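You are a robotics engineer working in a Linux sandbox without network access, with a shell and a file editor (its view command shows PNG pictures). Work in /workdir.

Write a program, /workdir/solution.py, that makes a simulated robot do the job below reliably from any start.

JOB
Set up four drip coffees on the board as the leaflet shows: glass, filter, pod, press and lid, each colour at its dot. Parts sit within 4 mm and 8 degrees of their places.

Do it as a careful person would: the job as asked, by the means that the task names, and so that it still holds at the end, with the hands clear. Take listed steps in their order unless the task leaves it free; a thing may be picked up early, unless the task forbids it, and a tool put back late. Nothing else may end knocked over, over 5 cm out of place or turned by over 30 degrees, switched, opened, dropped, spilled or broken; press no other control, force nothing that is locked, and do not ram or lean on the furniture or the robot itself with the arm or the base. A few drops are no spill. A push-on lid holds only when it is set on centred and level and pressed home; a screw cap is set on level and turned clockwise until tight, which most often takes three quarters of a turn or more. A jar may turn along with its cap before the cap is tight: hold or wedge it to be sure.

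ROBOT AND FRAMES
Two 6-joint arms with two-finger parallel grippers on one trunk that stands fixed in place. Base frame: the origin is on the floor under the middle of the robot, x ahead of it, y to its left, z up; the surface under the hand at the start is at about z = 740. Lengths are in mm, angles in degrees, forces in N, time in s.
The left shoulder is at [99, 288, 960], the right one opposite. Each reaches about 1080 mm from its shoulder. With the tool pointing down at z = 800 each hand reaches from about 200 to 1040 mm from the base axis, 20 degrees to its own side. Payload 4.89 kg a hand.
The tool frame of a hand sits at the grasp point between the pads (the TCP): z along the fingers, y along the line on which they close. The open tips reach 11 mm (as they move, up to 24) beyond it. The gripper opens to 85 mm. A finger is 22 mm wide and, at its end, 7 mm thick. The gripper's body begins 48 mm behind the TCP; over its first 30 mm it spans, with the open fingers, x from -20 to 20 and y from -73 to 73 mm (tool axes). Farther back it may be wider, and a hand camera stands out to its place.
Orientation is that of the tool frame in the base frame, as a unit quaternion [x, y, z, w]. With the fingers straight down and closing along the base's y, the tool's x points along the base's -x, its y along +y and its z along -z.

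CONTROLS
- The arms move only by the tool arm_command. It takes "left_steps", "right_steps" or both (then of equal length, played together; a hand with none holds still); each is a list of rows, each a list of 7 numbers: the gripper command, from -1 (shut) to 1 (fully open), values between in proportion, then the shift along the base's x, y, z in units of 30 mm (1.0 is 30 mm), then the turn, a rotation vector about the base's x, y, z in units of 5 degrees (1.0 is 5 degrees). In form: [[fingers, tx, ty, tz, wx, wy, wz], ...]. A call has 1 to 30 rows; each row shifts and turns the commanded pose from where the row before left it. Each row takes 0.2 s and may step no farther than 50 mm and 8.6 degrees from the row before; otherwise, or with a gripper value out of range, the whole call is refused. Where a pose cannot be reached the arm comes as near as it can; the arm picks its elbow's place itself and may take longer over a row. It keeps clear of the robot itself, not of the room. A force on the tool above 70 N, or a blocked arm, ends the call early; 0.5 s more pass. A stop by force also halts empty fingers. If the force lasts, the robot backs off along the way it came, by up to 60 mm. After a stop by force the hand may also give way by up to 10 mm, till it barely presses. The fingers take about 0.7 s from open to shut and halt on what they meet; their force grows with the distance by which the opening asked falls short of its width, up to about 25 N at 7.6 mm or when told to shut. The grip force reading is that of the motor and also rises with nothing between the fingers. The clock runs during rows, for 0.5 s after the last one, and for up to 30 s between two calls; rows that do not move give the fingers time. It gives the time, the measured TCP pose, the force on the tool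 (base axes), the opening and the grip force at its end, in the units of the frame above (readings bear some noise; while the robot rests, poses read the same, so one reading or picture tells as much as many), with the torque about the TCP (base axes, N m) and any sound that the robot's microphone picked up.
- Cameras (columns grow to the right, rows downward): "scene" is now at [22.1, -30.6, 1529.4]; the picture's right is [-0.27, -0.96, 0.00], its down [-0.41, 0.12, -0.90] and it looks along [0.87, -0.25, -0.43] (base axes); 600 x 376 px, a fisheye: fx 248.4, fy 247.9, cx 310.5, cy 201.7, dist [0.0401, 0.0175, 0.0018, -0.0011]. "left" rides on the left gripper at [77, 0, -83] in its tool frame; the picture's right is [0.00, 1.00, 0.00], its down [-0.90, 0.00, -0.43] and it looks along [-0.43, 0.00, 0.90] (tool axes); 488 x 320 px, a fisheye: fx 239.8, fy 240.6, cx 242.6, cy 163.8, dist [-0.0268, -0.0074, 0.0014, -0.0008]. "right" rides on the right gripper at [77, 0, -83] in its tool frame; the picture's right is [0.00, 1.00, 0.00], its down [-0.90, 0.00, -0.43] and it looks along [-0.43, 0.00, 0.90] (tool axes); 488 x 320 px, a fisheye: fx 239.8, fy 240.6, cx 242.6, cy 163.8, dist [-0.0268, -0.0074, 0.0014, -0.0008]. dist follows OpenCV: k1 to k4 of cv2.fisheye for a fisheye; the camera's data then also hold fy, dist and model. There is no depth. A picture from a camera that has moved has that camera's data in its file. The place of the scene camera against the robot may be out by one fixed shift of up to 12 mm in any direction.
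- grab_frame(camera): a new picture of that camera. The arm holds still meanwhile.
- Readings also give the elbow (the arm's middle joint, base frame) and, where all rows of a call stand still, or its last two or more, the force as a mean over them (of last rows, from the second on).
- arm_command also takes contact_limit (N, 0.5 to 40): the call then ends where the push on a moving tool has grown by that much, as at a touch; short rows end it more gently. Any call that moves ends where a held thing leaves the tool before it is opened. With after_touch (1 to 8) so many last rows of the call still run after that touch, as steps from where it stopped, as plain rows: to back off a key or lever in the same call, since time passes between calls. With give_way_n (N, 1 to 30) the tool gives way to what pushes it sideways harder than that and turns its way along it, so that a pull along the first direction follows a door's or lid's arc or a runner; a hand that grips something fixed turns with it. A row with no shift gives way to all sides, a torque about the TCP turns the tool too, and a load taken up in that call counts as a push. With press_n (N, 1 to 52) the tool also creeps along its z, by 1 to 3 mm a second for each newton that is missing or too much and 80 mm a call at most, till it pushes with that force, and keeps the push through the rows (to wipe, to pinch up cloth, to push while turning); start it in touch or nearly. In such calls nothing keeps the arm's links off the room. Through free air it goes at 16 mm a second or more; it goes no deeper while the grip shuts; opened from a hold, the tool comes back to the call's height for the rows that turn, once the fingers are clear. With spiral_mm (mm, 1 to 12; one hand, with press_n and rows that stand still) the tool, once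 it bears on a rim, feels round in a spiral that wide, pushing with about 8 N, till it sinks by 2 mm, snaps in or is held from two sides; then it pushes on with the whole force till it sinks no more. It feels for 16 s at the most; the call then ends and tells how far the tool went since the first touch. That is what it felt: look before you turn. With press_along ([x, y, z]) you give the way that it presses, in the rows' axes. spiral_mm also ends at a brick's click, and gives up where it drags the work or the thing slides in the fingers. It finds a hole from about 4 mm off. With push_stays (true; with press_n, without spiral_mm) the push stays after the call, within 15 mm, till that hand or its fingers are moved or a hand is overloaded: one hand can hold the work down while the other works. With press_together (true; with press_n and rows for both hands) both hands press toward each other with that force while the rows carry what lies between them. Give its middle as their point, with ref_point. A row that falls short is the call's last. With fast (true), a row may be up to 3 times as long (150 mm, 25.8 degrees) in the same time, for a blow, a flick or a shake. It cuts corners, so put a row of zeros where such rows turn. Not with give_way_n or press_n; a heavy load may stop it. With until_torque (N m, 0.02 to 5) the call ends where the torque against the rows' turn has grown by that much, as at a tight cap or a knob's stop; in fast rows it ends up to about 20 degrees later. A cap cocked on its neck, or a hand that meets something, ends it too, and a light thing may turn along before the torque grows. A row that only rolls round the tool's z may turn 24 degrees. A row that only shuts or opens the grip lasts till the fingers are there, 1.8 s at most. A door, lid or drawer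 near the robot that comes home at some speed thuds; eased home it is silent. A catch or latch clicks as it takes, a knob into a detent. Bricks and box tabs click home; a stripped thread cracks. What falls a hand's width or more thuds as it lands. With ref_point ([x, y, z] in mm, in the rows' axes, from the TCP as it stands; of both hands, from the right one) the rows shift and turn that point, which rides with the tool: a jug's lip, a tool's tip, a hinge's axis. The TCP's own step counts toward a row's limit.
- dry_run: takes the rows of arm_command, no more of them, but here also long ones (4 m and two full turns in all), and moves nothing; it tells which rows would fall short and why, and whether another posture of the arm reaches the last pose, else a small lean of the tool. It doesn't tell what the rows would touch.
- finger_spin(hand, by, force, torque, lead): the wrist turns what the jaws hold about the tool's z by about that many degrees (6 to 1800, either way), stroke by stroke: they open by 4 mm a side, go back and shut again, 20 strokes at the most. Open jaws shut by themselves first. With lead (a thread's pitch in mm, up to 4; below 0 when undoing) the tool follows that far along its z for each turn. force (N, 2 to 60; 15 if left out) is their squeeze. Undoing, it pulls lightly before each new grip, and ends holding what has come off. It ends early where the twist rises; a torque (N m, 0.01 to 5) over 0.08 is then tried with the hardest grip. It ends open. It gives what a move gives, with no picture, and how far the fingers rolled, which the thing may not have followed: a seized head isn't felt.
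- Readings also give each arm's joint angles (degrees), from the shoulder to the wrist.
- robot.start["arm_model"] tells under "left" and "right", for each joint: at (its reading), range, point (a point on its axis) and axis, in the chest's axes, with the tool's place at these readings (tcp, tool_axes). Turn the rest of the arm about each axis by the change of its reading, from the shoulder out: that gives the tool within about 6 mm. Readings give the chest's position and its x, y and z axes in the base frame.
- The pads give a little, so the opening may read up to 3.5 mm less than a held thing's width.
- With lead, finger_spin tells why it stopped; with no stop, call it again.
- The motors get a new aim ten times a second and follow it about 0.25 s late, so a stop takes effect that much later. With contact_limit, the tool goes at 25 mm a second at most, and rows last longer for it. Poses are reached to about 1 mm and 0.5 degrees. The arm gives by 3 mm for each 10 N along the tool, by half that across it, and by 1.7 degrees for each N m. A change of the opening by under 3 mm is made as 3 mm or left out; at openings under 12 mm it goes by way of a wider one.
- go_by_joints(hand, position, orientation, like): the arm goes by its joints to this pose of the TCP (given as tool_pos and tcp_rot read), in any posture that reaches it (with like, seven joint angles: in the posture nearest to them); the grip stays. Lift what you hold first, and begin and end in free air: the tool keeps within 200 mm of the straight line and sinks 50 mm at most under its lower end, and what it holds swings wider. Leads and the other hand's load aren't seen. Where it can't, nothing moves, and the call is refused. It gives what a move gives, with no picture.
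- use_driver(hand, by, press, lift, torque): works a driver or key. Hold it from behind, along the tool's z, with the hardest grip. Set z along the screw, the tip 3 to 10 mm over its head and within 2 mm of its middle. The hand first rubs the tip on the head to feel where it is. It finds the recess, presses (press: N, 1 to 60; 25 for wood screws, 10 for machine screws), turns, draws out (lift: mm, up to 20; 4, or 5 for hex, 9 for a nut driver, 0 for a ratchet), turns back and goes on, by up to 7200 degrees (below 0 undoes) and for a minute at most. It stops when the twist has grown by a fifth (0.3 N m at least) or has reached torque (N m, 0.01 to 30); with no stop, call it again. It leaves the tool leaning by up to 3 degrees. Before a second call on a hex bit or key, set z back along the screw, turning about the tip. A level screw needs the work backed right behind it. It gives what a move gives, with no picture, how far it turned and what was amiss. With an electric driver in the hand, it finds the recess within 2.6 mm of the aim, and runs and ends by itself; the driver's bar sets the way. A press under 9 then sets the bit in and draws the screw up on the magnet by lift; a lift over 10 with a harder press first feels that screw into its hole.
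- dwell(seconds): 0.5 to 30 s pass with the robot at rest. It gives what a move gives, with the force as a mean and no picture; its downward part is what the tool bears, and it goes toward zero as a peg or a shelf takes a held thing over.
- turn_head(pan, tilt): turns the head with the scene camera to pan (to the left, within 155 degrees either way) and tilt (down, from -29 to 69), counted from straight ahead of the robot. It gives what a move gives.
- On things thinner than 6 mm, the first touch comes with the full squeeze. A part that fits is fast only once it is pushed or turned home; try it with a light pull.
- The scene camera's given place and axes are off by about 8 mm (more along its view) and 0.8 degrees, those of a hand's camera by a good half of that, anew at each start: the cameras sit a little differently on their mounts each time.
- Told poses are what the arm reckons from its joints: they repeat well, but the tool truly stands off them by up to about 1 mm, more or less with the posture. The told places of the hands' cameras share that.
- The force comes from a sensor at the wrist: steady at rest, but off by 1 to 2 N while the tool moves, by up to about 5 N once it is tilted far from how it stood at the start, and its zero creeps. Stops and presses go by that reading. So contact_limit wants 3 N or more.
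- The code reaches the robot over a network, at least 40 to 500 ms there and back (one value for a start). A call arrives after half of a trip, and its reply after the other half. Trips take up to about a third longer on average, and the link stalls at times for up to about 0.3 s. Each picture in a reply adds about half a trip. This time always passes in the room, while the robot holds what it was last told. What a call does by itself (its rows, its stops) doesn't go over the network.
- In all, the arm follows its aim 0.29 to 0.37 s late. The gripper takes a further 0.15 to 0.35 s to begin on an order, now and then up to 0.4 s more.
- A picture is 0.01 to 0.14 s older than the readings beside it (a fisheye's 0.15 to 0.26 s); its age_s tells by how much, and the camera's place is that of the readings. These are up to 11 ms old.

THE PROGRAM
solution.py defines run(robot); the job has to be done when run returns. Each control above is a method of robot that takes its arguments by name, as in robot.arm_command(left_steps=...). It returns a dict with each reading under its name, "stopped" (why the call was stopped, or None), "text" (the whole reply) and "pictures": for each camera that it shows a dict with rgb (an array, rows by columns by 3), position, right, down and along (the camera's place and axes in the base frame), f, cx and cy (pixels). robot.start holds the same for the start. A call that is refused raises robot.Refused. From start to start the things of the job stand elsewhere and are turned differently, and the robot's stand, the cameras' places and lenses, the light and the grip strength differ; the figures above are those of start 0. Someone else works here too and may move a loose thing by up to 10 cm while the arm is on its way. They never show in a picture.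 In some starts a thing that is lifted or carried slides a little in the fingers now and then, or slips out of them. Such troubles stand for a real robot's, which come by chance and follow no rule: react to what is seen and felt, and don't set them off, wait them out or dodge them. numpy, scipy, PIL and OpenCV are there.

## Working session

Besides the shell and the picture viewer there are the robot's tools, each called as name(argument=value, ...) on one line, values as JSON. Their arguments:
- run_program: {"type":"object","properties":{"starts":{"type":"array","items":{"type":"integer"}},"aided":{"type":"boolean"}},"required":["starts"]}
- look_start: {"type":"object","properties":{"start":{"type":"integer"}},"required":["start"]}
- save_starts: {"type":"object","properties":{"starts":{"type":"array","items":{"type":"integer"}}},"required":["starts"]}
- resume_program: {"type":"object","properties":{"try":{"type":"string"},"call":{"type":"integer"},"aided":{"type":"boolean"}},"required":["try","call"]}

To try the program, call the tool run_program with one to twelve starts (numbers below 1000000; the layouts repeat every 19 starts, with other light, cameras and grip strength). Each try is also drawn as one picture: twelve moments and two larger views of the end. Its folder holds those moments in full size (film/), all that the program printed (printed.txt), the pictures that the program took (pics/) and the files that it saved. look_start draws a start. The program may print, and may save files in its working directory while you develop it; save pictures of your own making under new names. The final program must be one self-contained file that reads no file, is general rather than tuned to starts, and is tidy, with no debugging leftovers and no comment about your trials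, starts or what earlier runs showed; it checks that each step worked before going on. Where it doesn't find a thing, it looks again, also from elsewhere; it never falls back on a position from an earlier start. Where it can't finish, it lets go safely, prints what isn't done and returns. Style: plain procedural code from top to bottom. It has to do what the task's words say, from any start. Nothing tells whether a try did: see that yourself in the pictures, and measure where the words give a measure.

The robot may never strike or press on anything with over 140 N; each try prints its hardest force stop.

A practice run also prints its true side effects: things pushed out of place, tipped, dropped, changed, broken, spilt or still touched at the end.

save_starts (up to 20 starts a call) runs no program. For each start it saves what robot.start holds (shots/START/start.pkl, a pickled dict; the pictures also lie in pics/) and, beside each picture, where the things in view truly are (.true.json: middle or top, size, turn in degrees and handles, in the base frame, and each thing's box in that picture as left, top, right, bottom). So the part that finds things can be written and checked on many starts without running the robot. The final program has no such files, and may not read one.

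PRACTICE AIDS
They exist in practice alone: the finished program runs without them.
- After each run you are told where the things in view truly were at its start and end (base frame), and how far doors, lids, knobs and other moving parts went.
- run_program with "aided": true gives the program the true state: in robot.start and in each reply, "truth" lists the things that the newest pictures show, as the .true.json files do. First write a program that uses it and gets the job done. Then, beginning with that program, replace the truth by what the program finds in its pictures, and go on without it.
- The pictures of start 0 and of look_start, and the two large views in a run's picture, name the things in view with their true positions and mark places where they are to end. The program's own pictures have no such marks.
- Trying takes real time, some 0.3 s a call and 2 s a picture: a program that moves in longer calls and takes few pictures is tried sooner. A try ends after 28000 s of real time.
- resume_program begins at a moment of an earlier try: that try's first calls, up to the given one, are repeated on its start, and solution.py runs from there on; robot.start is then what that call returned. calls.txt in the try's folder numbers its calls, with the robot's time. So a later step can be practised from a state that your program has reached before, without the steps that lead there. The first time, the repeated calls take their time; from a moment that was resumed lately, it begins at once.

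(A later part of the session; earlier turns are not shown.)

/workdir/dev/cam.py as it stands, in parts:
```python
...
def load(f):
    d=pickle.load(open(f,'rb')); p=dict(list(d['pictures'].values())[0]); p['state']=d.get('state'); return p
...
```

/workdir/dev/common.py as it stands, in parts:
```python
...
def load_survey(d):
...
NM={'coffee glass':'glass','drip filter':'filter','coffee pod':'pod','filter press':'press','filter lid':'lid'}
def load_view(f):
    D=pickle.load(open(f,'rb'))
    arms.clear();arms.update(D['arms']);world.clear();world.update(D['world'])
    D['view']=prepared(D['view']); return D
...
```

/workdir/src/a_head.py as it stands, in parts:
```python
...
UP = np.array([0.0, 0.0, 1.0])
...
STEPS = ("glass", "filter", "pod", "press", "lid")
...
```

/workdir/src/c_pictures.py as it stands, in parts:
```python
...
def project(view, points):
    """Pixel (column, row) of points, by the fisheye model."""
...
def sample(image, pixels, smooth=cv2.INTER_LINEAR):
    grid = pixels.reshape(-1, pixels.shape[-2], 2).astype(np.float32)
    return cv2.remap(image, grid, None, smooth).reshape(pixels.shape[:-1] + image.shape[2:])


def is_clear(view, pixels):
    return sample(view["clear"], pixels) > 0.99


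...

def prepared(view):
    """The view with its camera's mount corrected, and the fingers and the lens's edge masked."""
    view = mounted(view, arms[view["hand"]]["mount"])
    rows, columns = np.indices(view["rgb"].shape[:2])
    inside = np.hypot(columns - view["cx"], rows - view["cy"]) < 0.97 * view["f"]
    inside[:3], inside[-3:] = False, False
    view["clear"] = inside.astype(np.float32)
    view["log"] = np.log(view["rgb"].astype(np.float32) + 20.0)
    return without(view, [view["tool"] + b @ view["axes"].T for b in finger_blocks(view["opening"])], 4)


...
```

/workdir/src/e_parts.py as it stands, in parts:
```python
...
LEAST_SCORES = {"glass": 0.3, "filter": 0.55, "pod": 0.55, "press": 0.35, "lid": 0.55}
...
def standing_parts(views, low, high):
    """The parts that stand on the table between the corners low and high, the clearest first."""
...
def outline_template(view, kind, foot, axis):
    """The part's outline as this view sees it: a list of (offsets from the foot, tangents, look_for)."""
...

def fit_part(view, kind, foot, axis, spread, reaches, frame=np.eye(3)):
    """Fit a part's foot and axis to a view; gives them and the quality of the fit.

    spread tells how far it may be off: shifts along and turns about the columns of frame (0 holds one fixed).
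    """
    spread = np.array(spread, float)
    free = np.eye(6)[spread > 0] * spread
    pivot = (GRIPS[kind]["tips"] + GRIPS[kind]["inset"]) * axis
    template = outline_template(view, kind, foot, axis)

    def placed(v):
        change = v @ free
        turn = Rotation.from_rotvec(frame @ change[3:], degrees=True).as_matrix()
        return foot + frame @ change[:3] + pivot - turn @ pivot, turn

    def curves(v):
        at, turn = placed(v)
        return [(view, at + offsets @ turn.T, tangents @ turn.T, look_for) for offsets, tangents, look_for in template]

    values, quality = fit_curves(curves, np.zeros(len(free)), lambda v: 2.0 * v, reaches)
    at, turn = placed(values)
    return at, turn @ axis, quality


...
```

```bash
cd /workdir && cat src/g_job.py dev/tracer.py dev/common.py dev/t_q.py dev/summ.py
```

```text
# ---------------------------------------------------------------- looking over the table

def park(robot, hand):
    point = np.array([380.0, 520.0 * HANDS[hand], TABLE_Z + 300.0])
    return np.linalg.norm(arms[hand]["at"] - point) < 6.0 or travel(robot, hand, point, tool_axes(0.0))


def look_from(robot, x, y, lean):
    """A view by each hand, from places that mirror each other."""
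    move(robot, {hand: camera_pose((x, y * side, TABLE_Z + 315.0), 0.0, lean) for hand, side in HANDS.items()})
    return [look(robot, hand) for hand in HANDS]


def find_board(robot):
    """Find the board and calibrate both cameras on it; gives the views taken, or None."""
    views, score = [], 0.0
    for x, y in ((500.0, 170.0), (660.0, 170.0), (580.0, 330.0), (720.0, 150.0), (400.0, 150.0)):
        views += look_from(robot, x, y, 0.0)
        score, board = max([spot_board(view) for view in views[-2:]] + ([(score, board)] if score else []),
                           key=lambda spot: spot[0])
        if score > 0.72 and len(views) > 2:
            break
    if score < 0.55:
        return None
    world["board"], boards = board, []
    ahead, along = board_axes(board)
    for hand, side in HANDS.items():
        park(robot, other(hand))
        for yaw in (-100.0 * side, 50.0 * side):
            target = np.append(board[:2] + 50.0 * side * along - 25.0 * ahead, TABLE_Z + 190.0)
            travel(robot, hand, *camera_pose(target - 100.0 * tool_axes(yaw) @ CAMERA_ALONG, yaw, 0.0))
            views.append(look(robot, hand))
        own = [view for view in views if view["hand"] == hand]
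        fitted, arms[hand]["mount"], share = fit_mount(own, board)
        if share < 0.5:
            return None
        boards.append(fitted)
    world["board"] = np.mean(boards, 0)
    views = [prepared(view) for view in views]
    for hand in HANDS:
        arms[hand]["table"] = table_colour([view for view in views if view["hand"] == hand])
    hues = [colour_at(views, circles([dot], TABLE_Z + BOARD_TOP, 4.0, 12)[0])[0] for dot in dot_centres(world["board"])]
    world["colours"] = min(itertools.permutations(HUES), key=lambda names: sum(map(hue_gap, hues, names)))
    return views


def survey(robot, views=()):
    """Look over the whole table and list the parts that are still loose."""
    views, far = list(views), min(780.0, world["board"][0] + 70.0)
    for hand in HANDS:
        park(robot, hand)
    places = [(500.0, 460.0, -5.0), (660.0, 460.0, 0.0), (far, 460.0, 12.0), (far, 170.0, 12.0)]
    for place in places + ([] if views else [(660.0, 170.0, 0.0), (500.0, 170.0, -5.0)]):
        views += look_from(robot, *place)
    if not len(world["leaflet"]):
        world["leaflet"] = find_leaflet(views)
    placed = sum(world["stacks"], [])
    world["loose"], world["strays"] = [], []
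    for part in standing_parts(views, (380.0, -750.0), (1150.0, 750.0)):
        alike = sum((p["kind"], p["colour"]) == (part["kind"], part["colour"]) for p in world["loose"] + placed)
        if alike < (4 if part["colour"] == "plain" else 1):
            world["loose"].append(part)


# ---------------------------------------------------------------- taking and putting

def other(hand):
    return "left" if hand == "right" else "right"


def holds(hand, kind):
    return abs(arms[hand]["opening"] - GRIPS[kind]["width"]) < 4.0


def take(robot, hand, part, axes):
    """Check that the part is still there, and grip it; gives how it lies in the tool's frame, or None."""
    kind, arm = part["kind"], arms[hand]
    arm["asked"] = GRIPS[kind]["come"]
    if not travel(robot, hand, hold_point(kind, part["foot"], axes) + 75.0 * UP, axes):
        return None
    view = look(robot, hand)
    foot, _, share = fit_part(view, kind, part["foot"], UP, (5, 5, 0, 0, 0, 0), (7, 4, 3, 2))
    if share < 0.3 or np.linalg.norm(foot - part["foot"]) > 8.0:
        return None
    part["foot"] = foot
    point = hold_point(kind, foot, axes)
    move(robot, {hand: (point + 50.0 * UP, axes)})
    if not move(robot, {hand: (point, axes)}, step=5.0, contact_limit=6.0):
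        return None
    set_fingers(robot, hand, 0.0)
    if not holds(hand, kind):
        set_fingers(robot, hand, GRIPS[kind]["come"])
        return None
    world["loose"] = [p for p in world["loose"] if p is not part]
    return {"kind": kind, "foot": (foot - arm["at"]) @ arm["axes"] * (1, 0, 1), "axis": UP @ arm["axes"] * (1, 0, 1)}


def load_pose(hand, load):
    """The held part's foot and axis in the base frame."""
    arm = arms[hand]
    return arm["at"] + arm["axes"] @ load["foot"], arm["axes"] @ load["axis"]


def refit_load(view, load):
    """Measure again how the part lies between the fingers; tells whether it was seen there."""
    axes = view["axes"]
    foot, axis, share = fit_part(view, load["kind"], *load_pose(view["hand"], load), (4, 1, 4, 0, 5, 0),
                                 (14, 10, 6, 4, 3), axes)
    if share > 0.4:
        load["foot"], load["axis"] = (foot - view["tool"]) @ axes, axis @ axes
    return share > 0.4


def find_target(view, load, slot):
    """Where the held part has to go, as this view shows it; None if that place isn't recognised."""
    kind, stack = load["kind"], world["stacks"][slot]
    view = without(view, part_blocks(kind, *load_pose(view["hand"], load)), 4)
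    if len(stack) >= 2:
        foot, _, share = fit_part(view, "filter", stack[1]["foot"], UP, (3, 3, 0, 0, 0, 0), (6, 4, 3, 2))
        return foot[:2] if share > 0.4 else None
    filters = [p for p in sum(world["stacks"], []) if p["kind"] == "filter"]
    board, share = fit_board([without(view, [b for p in filters for b in part_blocks("filter", p["foot"])])], world["board"])
    return ring_centres(board)[slot] if share > 0.3 else None


def lower(robot, hand, load, axes, place, entry, rest):
    """Bring the load upright over a place and down till it touches; gives the height of its foot, or None."""
    tilt = np.cross(axes @ load["axis"], UP)
    axes = Rotation.from_rotvec(tilt).as_matrix() @ axes
    point = np.append(place, entry + 8.0) - axes @ load["foot"]
    if not travel(robot, hand, point, axes, load):
        return None
    point = point + np.append(place - load_pose(hand, load)[0][:2], 0.0)
    move(robot, {hand: (point - 3.0 * UP, axes)})
    move(robot, {hand: (point - (entry + 12.0 - rest) * UP, axes)}, step=2.0, contact_limit=4.0)
    return load_pose(hand, load)[0][2] if holds(hand, load["kind"]) else None


def let_go(robot, hand, kind):
    if kind == "pod":
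        rise(robot, hand, 1.5)
    set_fingers(robot, hand, GRIPS[kind]["leave"])
    rise(robot, hand, 70.0, step=20.0)


def put(robot, hand, part, load, axes, slot):
    """Carry the held part to its ring and set it in; tells whether it went home."""
    kind = part["kind"]
    entry = TABLE_Z + ENTRIES[kind]
    rest = entry - GRIPS[kind]["tips"] if kind == "pod" else TABLE_Z + SEATS[kind]
    for _ in range(4):
        point = np.append(ring_centres(world["board"])[slot], entry) - axes @ load["foot"]
        back = max(travel_height(hand, point, axes, load) - point[2], 45.0) / axes[2, 2]
        if not travel(robot, hand, point + back * axes[:, 2], axes, load) or not holds(hand, kind):
            return False
        view = look(robot, hand)
        refit_load(view, load)
        place = find_target(view, load, slot)
        if place is None:
            return False
        height = lower(robot, hand, load, axes, place, entry, rest)
        if height is None:
            return False
        if height < rest + 3.0:
            let_go(robot, hand, kind)
            part["foot"] = np.append(place, TABLE_Z + SEATS[kind])
            world["stacks"][slot].append(part)
            set_fingers(robot, hand, 85.0)
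            look(robot, hand)
            return True
    return False


# ---------------------------------------------------------------- the job

def open_slots(kind):
    return [slot for slot, stack in enumerate(world["stacks"]) if len(stack) == STEPS.index(kind)]


def do_step(robot, kind):
    """Put a part of this kind at every ring; tells whether that worked."""
    for _ in range(10):
        if not open_slots(kind):
            break
        carry = next_carry(kind, open_slots(kind))
        if carry:
            hand = carry["hand"]
            park(robot, other(hand))
            load = take(robot, hand, carry["part"], carry["take"])
            if load and put(robot, hand, carry["part"], load, carry["put"], carry["slot"]):
                continue
            if load and holds(hand, kind):
                return False
            arms[hand]["asked"] = 85.0
        survey(robot)
    return not open_slots(kind)


def run(robot):
    world.update(board=np.zeros(3), leaflet=[], loose=[], strays=[], stacks=[[], [], [], []])
    arms.update({hand: {"mount": np.zeros(6), "asked": 85.0} for hand in HANDS})
    note(robot.start)
    for arm in arms.values():
        arm["aim"] = arm["at"], arm["axes"]
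    views = find_board(robot)
    if views is None:
        print("Not done: the board was not found.")
        return
    survey(robot, views)
    for kind in STEPS:
        if not do_step(robot, kind):
            print("Not done: the step '%s' and those after it." % kind)
            return
    for hand in HANDS:
        park(robot, hand)


# ================= dev tracer (not part of the final program)
import copy as _copy, pickle as _pickle, time as _time, traceback as _tb
_log = open('log.txt', 'w', buffering=1)
_st = {'n': 0, 'clock': 0.0, 'truth': None, 'depth': 0, 'v': 0}
_NM = {'coffee glass': 'glass', 'drip filter': 'filter', 'coffee pod': 'pod', 'filter press': 'press', 'filter lid': 'lid'}

def _fmt(x):
    if isinstance(x, np.ndarray):
        if x.shape == (3, 3):
            return 'yl(%.0f,%.1f)' % (np.degrees(np.arctan2(-x[0, 1], x[1, 1])), np.degrees(np.arcsin(-x[2, 0])))
        if x.size > 8: return 'arr%s' % (x.shape,)
        return '[' + ','.join(('%.1f' if abs(x).max() > 1.5 else '%.3f') % v for v in x.ravel()) + ']'
    if isinstance(x, (float, np.floating)): return '%.2f' % x
    if isinstance(x, dict):
        if 'rgb' in x: return 'view%d' % x.get('id', -1)
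        return '{' + ' '.join('%s:%s' % (k, _fmt(v)) for k, v in x.items()) + '}'
    if isinstance(x, (list, tuple)): return '(' + ' '.join(_fmt(v) for v in x) + ')'
    if isinstance(x, _Robot): return ''
    return str(x)

class _Robot:
    def __init__(self, r): self.r, self.start, self.Refused = r, r.start, r.Refused
    def __getattr__(self, name):
        def call(**kw):
            rep = getattr(self.r, name)(**kw)
            _st['n'] += 1
            _st['clock'] = rep.get('clock', _st['clock'])
            if name == 'grab_frame':
                _st['truth'] = rep.get('truth')
            else:
                hs = [h for h in HANDS if h + '_steps' in kw]
                snd = [l for l in rep['text'].split('\n') if 'sound' in l.lower() or 'heard' in l.lower()]
                _log.write('%s  #%d t%.0f %s %s%s%s\n' % (' ' * _st['depth'], _st['n'], _st['clock'], ' '.join(
                    '%s n%d at%s o%.1f F%s' % (h[0], len(kw[h + '_steps']), _fmt(np.array(rep[h + '_tool_pos'])), rep[h + '_opening'], _fmt(np.array(rep[h + '_wrist_force']) + 0.0)) for h in hs),
                    'G ' if 'contact_limit' in kw else '', ('STOP ' + str(rep['stopped'])) if rep['stopped'] else '', ' '.join(snd)))
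                if rep['stopped'] and 'as much as was asked' not in rep['stopped']:
                    open('texts.txt', 'a').write('#%d\n%s\n' % (_st['n'], rep['text']))
            return rep
        return call

def _wrap(name, before=False):
    f = globals()[name]
    def g(*a, **k):
        if before: _log.write('%s> %s %s\n' % (' ' * _st['depth'], name, _fmt(a)))
        args = _fmt(a)
        _st['depth'] += 1
        try: r = f(*a, **k)
        finally: _st['depth'] -= 1
        _log.write('%s%s %s -> %s\n' % (' ' * _st['depth'], name, '' if before else args, _fmt(r)))
        return r
    globals()[name] = g

_look = look
def look(robot, hand):
    v = _look(robot, hand)
    v['id'] = _st['n']
    import inspect
    fr = [f for f in inspect.stack()[1:6] if f.function not in ('g', '<listcomp>')][0]
    loc = {k: x for k, x in fr.frame.f_locals.items() if k in ('part', 'load', 'slot', 'kind', 'axes')}
    _pickle.dump(dict(view={k: x for k, x in v.items() if k not in ('log', 'clear')}, truth=_st['truth'], world=world, arms=arms, caller=fr.function, loc=loc), open('v%04d.pkl' % _st['n'], 'wb'))
    near = [t for t in (_st['truth'] or []) if np.linalg.norm(np.array(t['centre'][:2]) - v['tool'][:2]) < 60]
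    _log.write('%slook view%d %s %s\n' % (' ' * _st['depth'], _st['n'], fr.function, ' '.join('%s%s%s' % (_NM.get(t['name'], t['name']), [int(c) for c in t['centre']], ('tilt%s' % t['tilt']) if t.get('tilt') else '') for t in near)))
    return v

for _n in ('fit_part', 'fit_board', 'fit_mount', 'next_carry', 'standing_parts', 'find_target', 'lower'):
    if _n in globals(): _wrap(_n)
for _n in ('take', 'put', 'survey'):
    _wrap(_n, True)
_run = run
def run(robot):
    t = _time.process_time()
    try: _run(_Robot(robot))
    except Exception:
        _log.write(_tb.format_exc()); print(_tb.format_exc()[-600:])
    _log.write('END clock %.0f cpu %.0f stacks %s\n' % (_st['clock'], _time.process_time() - t, [len(s) for s in world['stacks']]))
import glob,pickle,time,sys,os,json
for f in sorted(glob.glob('/workdir/src/*.py')): exec(compile(open(f).read(),f,'exec'))
def load_survey(d):
    D=pickle.load(open(d+'/survey.pkl','rb'))
    for h in HANDS: arms[h]={'mount':np.zeros(6)}
    if not os.path.exists(d+'/cal.pkl'):
        V=[prepared(v) for v in D['views']];X=[prepared(v) for v in D['extra']]
        b=max((spot_board(v) for v in V[2:6]),key=lambda s:s[0])[1]
        pickle.dump({h:fit_mount([v for v in V[2:6]+X if v['hand']==h],b) for h in HANDS},open(d+'/cal.pkl','wb'))
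    C=pickle.load(open(d+'/cal.pkl','rb'))
    for h in HANDS: arms[h]['mount']=C[h][1]
    world['board']=(C['left'][0]+C['right'][0])/2
    V=[prepared(v) for v in D['views']]
    for h in HANDS: arms[h]['table']=table_colour([v for v in V if v['hand']==h])
    return V,[prepared(v) for v in D['extra']],D['truth']
NM={'coffee glass':'glass','drip filter':'filter','coffee pod':'pod','filter press':'press','filter lid':'lid'}
def load_view(f):
    D=pickle.load(open(f,'rb'))
    arms.clear();arms.update(D['arms']);world.clear();world.update(D['world'])
    D['view']=prepared(D['view']); return D
def overlay(view,curves,box=None,scale=4,colour=(255,0,255)):
    """curves: list of point arrays; box: centre point and half size in px"""
    c,h=box; c=np.round(project(view,c)).astype(int); x0,y0=c[0]-h,c[1]-h
    im=cv2.copyMakeBorder(view['rgb'],300,300,300,300,cv2.BORDER_CONSTANT)[y0+300:y0+300+2*h,x0+300:x0+300+2*h]
    im=cv2.resize(im,None,fx=scale,fy=scale,interpolation=cv2.INTER_CUBIC)
    for P in curves:
        for p in project(view,P): cv2.circle(im,(int(round((p[0]-x0+.5)*scale-.5)),int(round((p[1]-y0+.5)*scale-.5))),1,colour,-1)
    return im
def tmpl(view,kind,foot,axis,every=2): return [(foot+o)[::every] for o,_,_ in outline_template(view,kind,foot,axis)]
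def save_grid(ims,cols,name='view/a.png'):
    h=max(i.shape[0] for i in ims);w=max(i.shape[1] for i in ims)
    M=np.zeros(((len(ims)+cols-1)//cols*h,cols*w,3),np.uint8)
    for k,i in enumerate(ims): M[k//cols*h:k//cols*h+i.shape[0],k%cols*w:k%cols*w+i.shape[1]]=i
    cv2.imwrite(name,M[...,::-1])
exec(open('/workdir/dev/common.py').read())
np.set_printoptions(precision=2,suppress=True,linewidth=200)
rng=np.random.default_rng(0)
def qual(view,kind,foot,axis):
    """direction-aware edge score along the template"""
    img=cv2.GaussianBlur(view['log'],(0,0),0.9); gx=cv2.Sobel(img,-1,1,0,scale=.125);gy=cv2.Sobel(img,-1,0,1,scale=.125)
    tot=n=0
    for o,t,lf in outline_template(view,kind,foot,axis):
        px=project(view,foot+o); d=project(view,foot+o+.5*t)-px; d/=np.linalg.norm(d,axis=1)[:,None]; c=is_clear(view,px)
        nn=np.stack([-d[:,1],d[:,0]],1); best=0
        offs=(-1.3,1.3) if 'line' in lf else (0,)
        for s in offs:
            X,Y=sample(gx,px+s*nn),sample(gy,px+s*nn)
            a=((-X*d[:,1:]+Y*d[:,:1])**2).sum(1); b=((X*d[:,:1]+Y*d[:,1:])**2).sum(1)
            best=best+(a-b)/(a+b+1e-4)/len(offs)
        tot+=(best*c).sum(); n+=c.sum()
    return tot/max(n,30)
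R={}
for f in sorted(glob.glob('runs/008_*/v*.pkl')):
    if pickle.load(open(f,'rb'))['caller']!='take': continue
    D=load_view(f); v=D['view']; k=D['loc']['kind']; p=D['loc']['part']['foot']
    if '110' in f and int(f[-8:-4])>145: continue
    r=R.setdefault(k,([],[]))
    foot,_,q=fit_part(v,k,p,UP,(5,5,0,0,0,0),(7,4,3,2)); r[0].append((q,qual(v,k,foot,UP)))
    if q<.5: print(f,k,q,D['loc']['part'])
    for _ in range(4):
        a=rng.uniform(0,6.3); p2=p+rng.uniform(14,70)*np.array([np.cos(a),np.sin(a),0])
        foot,_,q=fit_part(v,k,p2,UP,(5,5,0,0,0,0),(7,4,3,2))
        if np.linalg.norm(foot-p)>6: r[1].append((q,qual(v,k,foot,UP)))
for k,(a,b) in R.items(): print(k,'present min/med',np.min(a,0),np.median(a,0),'absent med/95/max',np.median(b,0),np.percentile(b,95,0),np.max(b,0))
import sys,re,glob
for d in sys.argv[1:]:
    L=open(d+'/log.txt').read()
    print(d,L.strip().split('\n')[-1][:120],'| surveys',L.count('> survey'),'takes',L.count('> take'),'lowers',L.count('lower ('),'odd stops',[m[:70] for m in re.findall(r'STOP (.*)',L) if 'as much as was asked' not in m])
```

View /workdir/start0/pics/000_scene.png

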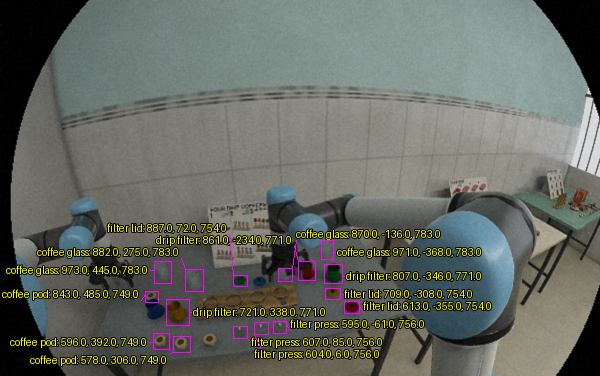

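```bash
cd /workdir && ls runs/008_start110 | head -80; ls runs/008_start110/film; sed -n 1,140p runs/008_start110/log.txt | cut -c1-220 | tail -75; cat runs/008_start110/texts.txt | head -40
```

```text
calls.txt
film
film.png
log.txt
pics
printed.txt
solution.py
texts.txt
v0002.pkl
v0003.pkl
v0005.pkl
v0006.pkl
v0009.pkl
v0011.pkl
v0014.pkl
v0016.pkl
v0019.pkl
v0020.pkl
v0022.pkl
v0023.pkl
v0025.pkl
v0026.pkl
v0028.pkl
v0029.pkl
v0032.pkl
v0038.pkl
v0046.pkl
v0049.pkl
v0055.pkl
v0063.pkl
v0065.pkl
v0072.pkl
v0073.pkl
v0075.pkl
v0076.pkl
v0078.pkl
v0079.pkl
v0081.pkl
v0082.pkl
v0084.pkl
v0085.pkl
v0087.pkl
v0088.pkl
v0091.pkl
v0094.pkl
v0095.pkl
v0097.pkl
v0098.pkl
v0100.pkl
v0101.pkl
v0103.pkl
v0104.pkl
v0106.pkl
v0107.pkl
v0109.pkl
v0110.pkl
v0113.pkl
v0116.pkl
v0117.pkl
v0119.pkl
v0120.pkl
v0122.pkl
v0123.pkl
v0125.pkl
v0126.pkl
v0128.pkl
v0129.pkl
v0131.pkl
v0132.pkl
v0135.pkl
v0141.pkl
v0149.pkl
v0151.pkl
v0154.pkl
v0155.pkl
v0157.pkl
v0158.pkl
v0160.pkl
v0161.pkl
v0163.pkl
00_0s.png
01_20s.png
02_45s.png
03_83s.png
04_105s.png
05_126s.png
06_157s.png
07_200s.png
08_256s.png
09_303s.png
10_384s.png
11_434s.png
 look view49 take glass[813, 132, 783]
 fit_part (view49 glass [814.0,132.0,740.0] [0.000,0.000,1.000] (5 5 0 0 0 0) (7 4 3 2)) -> ([813.1,131.4,740.0] [0.000,0.000,1.000] 0.88)
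   #50 t107 l n1 at[814.2,131.0,861.3] o82.4 F[0.400,-0.400,0.200] 
   #51 t112 l n11 at[814.1,130.1,811.5] o82.4 F[0.300,-0.100,0.600] G 
   #52 t114 l n1 at[814.0,130.4,811.9] o59.2 F[-0.300,-0.200,0.700] 
take  -> {kind:glass foot:[1.6,0.0,71.9] axis:[-0.006,0.000,-1.000]}
> put ( left {kind:glass colour:plain foot:[813.1,131.4,740.0] score:0.61} {kind:glass foot:[1.6,0.0,71.9] axis:[-0.006,0.000,-1.000]} yl(-38,0.0) 2)
   #53 t116 l n4 at[814.1,130.4,919.0] o59.2 F[0.5,-0.4,-1.7] 
   #54 t118 l n5 at[655.4,-3.5,919.2] o59.2 F[0.2,0.1,-1.6] 
 look view55 put glass[654, -2, 889]
 fit_part (view55 glass [654.1,-2.5,847.3] [0.005,-0.004,1.000] (4 1 4 0 5 0) (14 10 6 4 3) yl(-37,-0.0)) -> ([653.2,-2.0,848.0] [0.021,-0.016,1.000] 0.80)
  fit_board ((view55) [653.3,-50.6,-0.0]) -> ([652.7,-50.5,-0.0] 1.00)
 find_target (view55 {kind:glass foot:[1.6,0.0,71.9] axis:[-0.006,0.000,-1.000]} 2) -> [652.8,-1.5]
    #56 t120 l n1 at[654.3,-3.5,918.6] o59.2 F[0.700,-0.200,-1.200] 
    #57 t121 l n2 at[654.9,-3.6,850.3] o59.2 F[-0.300,-0.400,-1.100] 
    #58 t122 l n1 at[653.7,-1.9,846.8] o59.2 F[0.300,-0.300,-1.200] 
    #59 t126 l n11 at[653.3,-1.7,830.3] o59.2 F[0.500,-0.400,0.600] G STOP stopped in row 11 (left hand): the force on the tool changed by as much as was asked; the commanded pose now lies on the row's line, as far along
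 lower ( left {kind:glass foot:[1.6,0.0,71.9] axis:[-0.006,0.000,-1.000]} yl(-38,0.0) [652.8,-1.5] 770.00 758.50) -> 758.40
   #60 t127 l n1 at[653.3,-1.8,830.3] o74.0 F[0.300,-0.400,0.200] 
   #61 t129 l n4 at[653.1,-1.6,900.5] o74.0 F[-0.400,-0.500,-0.500] 
   #62 t131 l n1 at[653.1,-1.7,900.7] o85.2 F[-0.400,0.000,-0.900] 
 look view63 put glass[652, 0, 801]
put  -> True
next_carry (glass (0 3)) -> {cost:1.04 hand:left part:{kind:glass colour:plain foot:[782.0,252.0,740.0] score:0.73} take:yl(-0,0.0) put:yl(-38,0.0) slot:3}
> take ( left {kind:glass colour:plain foot:[782.0,252.0,740.0] score:0.73} yl(-0,0.0))
   #64 t134 l n7 at[782.1,251.1,886.7] o82.0 F[0.300,-0.700,-0.300] 
 look view65 take glass[782, 254, 783]
 fit_part (view65 glass [782.0,252.0,740.0] [0.000,0.000,1.000] (5 5 0 0 0 0) (7 4 3 2)) -> ([782.1,253.1,740.0] [0.000,0.000,1.000] 0.90)
   #66 t136 l n1 at[782.3,252.5,861.7] o82.0 F[0.100,0.000,0.600] 
   #67 t139 l n11 at[782.4,252.1,811.5] o82.0 F[0.200,-0.600,0.400] G 
   #68 t141 l n1 at[782.3,252.1,811.6] o59.2 F[-0.500,-1.100,0.700] 
take  -> {kind:glass foot:[0.5,0.0,71.6] axis:[-0.004,-0.000,-1.000]}
> put ( left {kind:glass colour:plain foot:[782.1,253.1,740.0] score:0.73} {kind:glass foot:[0.5,0.0,71.6] axis:[-0.004,-0.000,-1.000]} yl(-38,0.0) 3)
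   #69 t143 l n4 at[781.8,252.2,918.5] o43.6 F[0.300,-0.400,-0.500] STOP stopped in row 4 (left hand): the held thing left the tool; the commanded pose is now the measured one
put  -> False
> survey ()
   #70 t147 l n12 at[379.7,519.4,1039.4] o85.2 F[0.000,-0.700,-0.200] 
   #71 t149 l n5 at[569.8,459.7,965.5] o85.2 F[0.300,-0.600,0.200] r n5 at[569.7,-459.0,965.7] o85.2 F[-0.500,0.100,0.800] 
 look view72 look_from 
 look view73 look_from 
   #74 t152 l n4 at[737.6,459.5,971.1] o85.2 F[-0.600,0.200,-0.100] r n4 at[737.2,-459.6,972.2] o85.2 F[0.500,0.200,-0.100] 
 look view75 look_from 
 look view76 look_from 
   #77 t154 l n2 at[816.3,459.5,989.0] o85.2 F[-0.800,-0.700,0.000] r n2 at[815.9,-459.2,989.4] o85.2 F[-1.5,1.6,-0.1] 
 look view78 look_from 
 look view79 look_from 
   #80 t157 l n7 at[816.1,169.5,989.5] o85.2 F[-0.300,-0.100,0.000] r n7 at[816.3,-169.3,988.8] o85.2 F[-0.7,1.8,-1.4] 
 look view81 look_from 
 look view82 look_from 
   #83 t160 l n2 at[737.2,170.0,971.8] o85.2 F[0.400,0.300,-0.100] r n2 at[736.8,-169.6,972.5] o85.2 F[0.100,1.100,0.200] 
 look view84 look_from 
 look view85 look_from 
   #86 t163 l n4 at[568.9,170.1,964.9] o85.2 F[0.600,-0.200,-0.200] r n4 at[569.1,-170.0,965.6] o85.2 F[0.100,0.400,0.000] 
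 look view87 look_from 
 look view88 look_from 
 standing_parts ((view72 view73 view75 view76 view78 view79 view81 view82 view84 view85 view87 view88) (380.00 -750.00) (1150.00 750.00)) -> ({kind:lid colour:green foot:[804.0,0.0,740.0] score:0.90} {kind:lid colour:red
survey  -> None
next_carry (glass (0 3)) -> {cost:1.77 hand:right part:{kind:glass colour:plain foot:[382.0,-220.0,740.0] score:0.32} take:yl(7,0.0) put:yl(38,0.0) slot:3}
  #89 t179 l n9 at[379.5,519.7,1039.6] o85.2 F[-0.100,-0.700,0.000] 
> take ( right {kind:glass colour:plain foot:[382.0,-220.0,740.0] score:0.32} yl(7,0.0))
   #90 t181 r n5 at[382.0,-219.8,886.5] o82.0 F[-0.100,1.300,0.200] 
 look view91 take 
 fit_part (view91 glass [382.0,-220.0,740.0] [0.000,0.000,1.000] (5 5 0 0 0 0) (7 4 3 2)) -> ([385.1,-218.6,740.0] [0.000,0.000,1.000] 0.21)
take  -> None
> survey ()
   #92 t184 r n8 at[380.4,-519.6,1040.3] o85.2 F[-0.200,0.400,0.200] 
   #93 t186 l n5 at[569.1,459.5,965.4] o85.2 F[-0.100,-0.600,-0.100] r n5 at[570.4,-460.0,965.1] o85.2 F[1.200,0.500,0.400] 
 look view94 look_from 
 look view95 look_from 
   #96 t189 l n4 at[736.6,459.7,971.9] o85.2 F[-0.400,-0.500,0.100] r n4 at[737.5,-459.9,971.6] o85.2 F[0.000,1.000,0.000] 
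 look view97 look_from 
 look view98 look_from 
   #99 t192 l n2 at[815.2,460.1,989.6] o85.2 F[-0.500,-0.700,-0.200] r n2 at[816.0,-459.3,989.8] o85.2 F[-0.5,2.0,-0.8] 
 look view100 look_from 
 look view101 look_from 
#69
clock: 143.0
left_tool_pos: [781.8, 252.2, 918.5]
left_tcp_rot: [0.002, 1.0, -0.002, 0.001]
left_wrist_force: [0.3, -0.4, -0.5]
left_ft_torque: [0.05, 0.02, -0.01]
left_opening: 43.6
left_gripper_force: 1.4
left_joint angles: [2.6, 37.8, 0.0, 72.3, 110.2, 89.8, 2.4]
left_elbow: [319.9, 400.9, 1296.0]
right_tool_pos: [380.2, -519.5, 1040.0]
right_tcp_rot: [-0.002, 1.0, 0.0, -0.002]
right_wrist_force: [-0.1, 1.3, -0.1]
right_ft_torque: [-0.2, 0.01, 0.0]
right_opening: 85.2
right_gripper_force: 0.1
right_joint angles: [-40.7, -24.9, 0.0, 124.2, 99.2, 90.1, -41.0]
right_elbow: [-70.9, -298.1, 1345.1]
left joints allow a turn about the tool's z of: [170.0, -170.0]
chest position: [-0.1, -0.0, 960.0]
chest axes: [[1.0, 0.0001, 0.0], [-0.0001, 1.0, 0.0], [0.0, 0.0, 1.0]]
head pan, tilt: [-0.3, 50.2]
stopped in row 4 (left hand): the held thing left the tool; the commanded pose is now the measured one
```

```bash
cd /workdir && cp -r src src_v1 && python3 - <<'E'
import re
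p='src/c_pictures.py'; s=open(p).read()
s=s.replace('''def prepared(view):''','''def edge_directions(image):
    """Cosine and sine of twice the direction in which edges run at each pixel, near zero where there is none."""
    image = cv2.GaussianBlur(image, (0, 0), 0.7)
    gx, gy = cv2.Sobel(image, -1, 1, 0, scale=0.125), cv2.Sobel(image, -1, 0, 1, scale=0.125)
    xx, yy, xy = (cv2.GaussianBlur((a * b).sum(2), (0, 0), 0.6) for a, b in ((gx, gx), (gy, gy), (gx, gy)))
    return np.dstack([yy - xx, -2 * xy]) / (xx + yy + 1e-4)[..., None]


def prepared(view):''')
s=s.replace('''    view["log"] = np.log(view["rgb"].astype(np.float32) + 20.0)
''','''    view["log"] = np.log(view["rgb"].astype(np.float32) + 20.0)
    view["edges"] = edge_directions(view["log"])
''')
open(p,'w').write(s)
p='src/e_parts.py'; s=open(p).read()
s=s.replace('''def fit_part(''','''def match(views, kind, feet, axis):
    """How well the views show such a part at each of these nearby feet: about 0 if not at all, 1 at best."""
    middle, fit, seen = feet.mean(0), 0.0, 0.0
    for view in views:
        offsets, tangents = (np.concatenate(a) for a in list(zip(*outline_template(view, kind, middle, axis)))[:2])
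        along = project(view, middle + offsets + 0.5 * tangents) - project(view, middle + offsets)
        angle = 2 * np.arctan2(along[:, 1], along[:, 0])
        pixels = project(view, feet[:, None] + offsets)
        clear, edges = is_clear(view, pixels), sample(view["edges"], pixels)
        fit += (clear * (edges[..., 0] * np.cos(angle) + edges[..., 1] * np.sin(angle))).sum(1)
        seen += clear.sum(1)
    return fit / np.maximum(seen, 30.0 * len(views))


def fit_part(''')
open(p,'w').write(s)
E
cat > dev/t_q2.py <<'E'
exec(open('/workdir/dev/common.py').read())
np.set_printoptions(precision=2,suppress=True,linewidth=200)
rng=np.random.default_rng(0)
R={}
for f in sorted(glob.glob('runs/008_*/v*.pkl')):
    D=pickle.load(open(f,'rb'))
    if D['caller'] not in('take','put'): continue
    if '110' in f and int(f[-8:-4])>85: continue
    D=load_view(f); v=D['view']; k=D['loc']['kind']; p=D['loc']['part']['foot']
    if D['caller']=='put' and v['opening']<84: continue
    r=R.setdefault((D['caller'],k),([],[]))
    foot,_,q=fit_part(v,k,p,UP,(5,5,0,0,0,0),(7,4,3,2)); r[0].append((q,match([v],k,foot[None],UP)[0],np.linalg.norm(foot-p)))
    for _ in range(3):
        a=rng.uniform(0,6.3); p2=p+rng.uniform(14,70)*np.array([np.cos(a),np.sin(a),0])
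        foot,_,q=fit_part(v,k,p2,UP,(5,5,0,0,0,0),(7,4,3,2))
        if np.linalg.norm(foot-p)>6: r[1].append((q,match([v],k,foot[None],UP)[0]))
for k,(a,b) in sorted(R.items()): print(k,'present min/med/max',np.min(a,0),np.median(a,0),np.max(a,0),'absent med/95/max',np.median(b,0),np.percentile(b,95,0),np.max(b,0))
E
python3 dev/t_q2.py; python3 - <<'E'
import json,glob
n=set()
for f in glob.glob('/workdir/shots/*/pics/*.true.json'):
    d=json.load(open(f)); d=d if isinstance(d,list) else d.get('things',d)
    for t in d: n.add(t['name'])
print(n)
E
```

```text
('put', 'filter') present min/med/max [0.47 0.89 0.29] [0.59 0.94 0.72] [0.73 0.96 1.65] absent med/95/max [0.29 0.04] [0.36 0.21] [0.41 0.28]
('put', 'glass') present min/med/max [0.48 0.67 0.13] [0.61 0.75 0.69] [0.68 0.8  1.87] absent med/95/max [0.16 0.03] [0.23 0.39] [0.3  0.51]
('put', 'lid') present min/med/max [0.51 0.85 1.16] [0.65 0.9  1.93] [0.76 0.93 2.51] absent med/95/max [0.25 0.02] [0.35 0.24] [0.4  0.36]
('put', 'pod') present min/med/max [0.57 0.58 0.26] [0.63 0.62 1.01] [0.71 0.67 2.53] absent med/95/max [0.3  0.02] [0.41 0.26] [0.44 0.37]
('put', 'press') present min/med/max [0.49 0.62 0.22] [0.57 0.69 0.57] [0.65 0.76 1.23] absent med/95/max [0.31 0.02] [0.41 0.24] [0.45 0.28]
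('take', 'filter') present min/med/max [0.55 0.94 0.37] [0.63 0.96 1.22] [0.76 0.97 2.48] absent med/95/max [ 0.24 -0.01] [0.33 0.29] [0.35 0.43]
('take', 'glass') present min/med/max [0.38 0.52 0.37] [0.6  0.78 1.07] [0.71 0.87 2.41] absent med/95/max [0.13 0.03] [0.23 0.24] [0.25 0.35]
('take', 'lid') present min/med/max [0.67 0.92 0.41] [0.72 0.97 1.18] [0.78 0.98 2.57] absent med/95/max [ 0.21 -0.01] [0.29 0.21] [0.32 0.37]
('take', 'pod') present min/med/max [0.61 0.95 0.33] [0.75 0.97 1.35] [0.81 0.98 2.93] absent med/95/max [ 0.2  -0.02] [0.26 0.14] [0.3  0.24]
('take', 'press') present min/med/max [0.4  0.55 0.35] [0.51 0.65 1.48] [0.63 0.73 2.41] absent med/95/max [0.21 0.02] [0.29 0.16] [0.31 0.38]
{'filter lid', 'drip filter', 'filter press', 'coffee pod', 'coffee glass'}
```

```bash
cd /workdir && cat dev/t_det.py; cat > dev/t_q3.py <<'E'
exec(open('/workdir/dev/common.py').read())
np.set_printoptions(precision=2,suppress=True,linewidth=200)
LEAST_SCORES.update(glass=0.2,filter=0.4,pod=0.4,press=0.22,lid=0.4)
R={k:([],[]) for k in STEPS}
for d in sorted(glob.glob('runs/006_*')):
    V,X,T=load_survey(d)
    for p in standing_parts(V,(380.,-750.),(1150.,750.)):
        near=sorted(V,key=lambda v:np.linalg.norm(v['origin'][:2]-p['foot'][:2]))[:3]
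        feet=p['foot']+np.array([(x,y,0) for x in np.arange(-4,4.1,1) for y in np.arange(-4,4.1,1)])
        m=match(near,p['kind'],feet,UP); 
        tr=[t for t in T if NM.get(t['name'])==p['kind'] and np.linalg.norm(np.array(t['centre'][:2])-p['foot'][:2])<8]
        R[p['kind']][0 if tr else 1].append((p['score'],m.max()))
for k,(a,b) in R.items():
    a=np.array(a);b=np.array(b).reshape(-1,2)
    print(k,len(a),'true score',np.sort(a[:,0])[:4],'match',np.sort(a[:,1])[:6],np.median(a[:,1]),'| false',len(b),np.sort(b[:,0])[::-1][:5],np.sort(b[:,1])[::-1][:6])
E
time python3 dev/t_q3.py
```

```text
exec(open('/workdir/dev/common.py').read())
NM={'coffee glass':'glass','drip filter':'filter','coffee pod':'pod','filter press':'press','filter lid':'lid'}
for d in sys.argv[1:]:
    V,X,T=load_survey(d); t=time.time()
    C=standing_parts(V+X,(380,-750),(1150,750))
    L=find_leaflet(V)
    out=d[-3:]+' %.1fs'%(time.time()-t)
    for k in STEPS:
        tr=np.array([x['centre'][:2] for x in T if NM[x['name']]==k])
        out+=' |'+k+' '+' '.join('%.2f%s%s'%(c['score'],c['colour'][0] if c['colour']!='plain' else '',('*' if (e:=np.linalg.norm(tr-c['foot'][:2],axis=1).min())<5 else '(%d,%d)'%tuple(c['foot'][:2]) if n>3 else '')) for n,c in enumerate([c for c in C if c['kind']==k][:5]))
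    print(out,flush=True)
    pickle.dump((C,L,world['board']),open(d+'/parts.pkl','wb'))
glass 40 true score [0.41 0.44 0.49 0.5 ] match [0.61 0.64 0.65 0.65 0.65 0.67] 0.7755461421882115 | false 98 [0.33 0.33 0.33 0.33 0.32] [0.52 0.45 0.45 0.4  0.4  0.37]
filter 30 true score [0.8  0.8  0.81 0.82] match [0.89 0.9  0.91 0.91 0.92 0.92] 0.931146632812033 | false 10 [0.88 0.87 0.86 0.86 0.86] [0.94 0.94 0.93 0.93 0.93 0.93]
pod 30 true score [0.81 0.83 0.83 0.83] match [0.92 0.92 0.92 0.92 0.92 0.93] 0.935399789097199 | false 10 [0.86 0.85 0.85 0.84 0.84] [0.96 0.96 0.95 0.95 0.95 0.93]
press 30 true score [0.44 0.44 0.45 0.46] match [0.47 0.47 0.49 0.5  0.51 0.58] 0.6399294751227038 | false 22 [0.58 0.58 0.56 0.55 0.54] [0.75 0.71 0.7  0.69 0.68 0.66]
lid 30 true score [0.81 0.82 0.83 0.85] match [0.91 0.92 0.93 0.93 0.93 0.93] 0.9455599542461315 | false 10 [0.9  0.9  0.9  0.89 0.89] [0.96 0.95 0.95 0.95 0.94 0.94]
real	2m22.989s
user	2m44.608s
sys	0m10.853s
```

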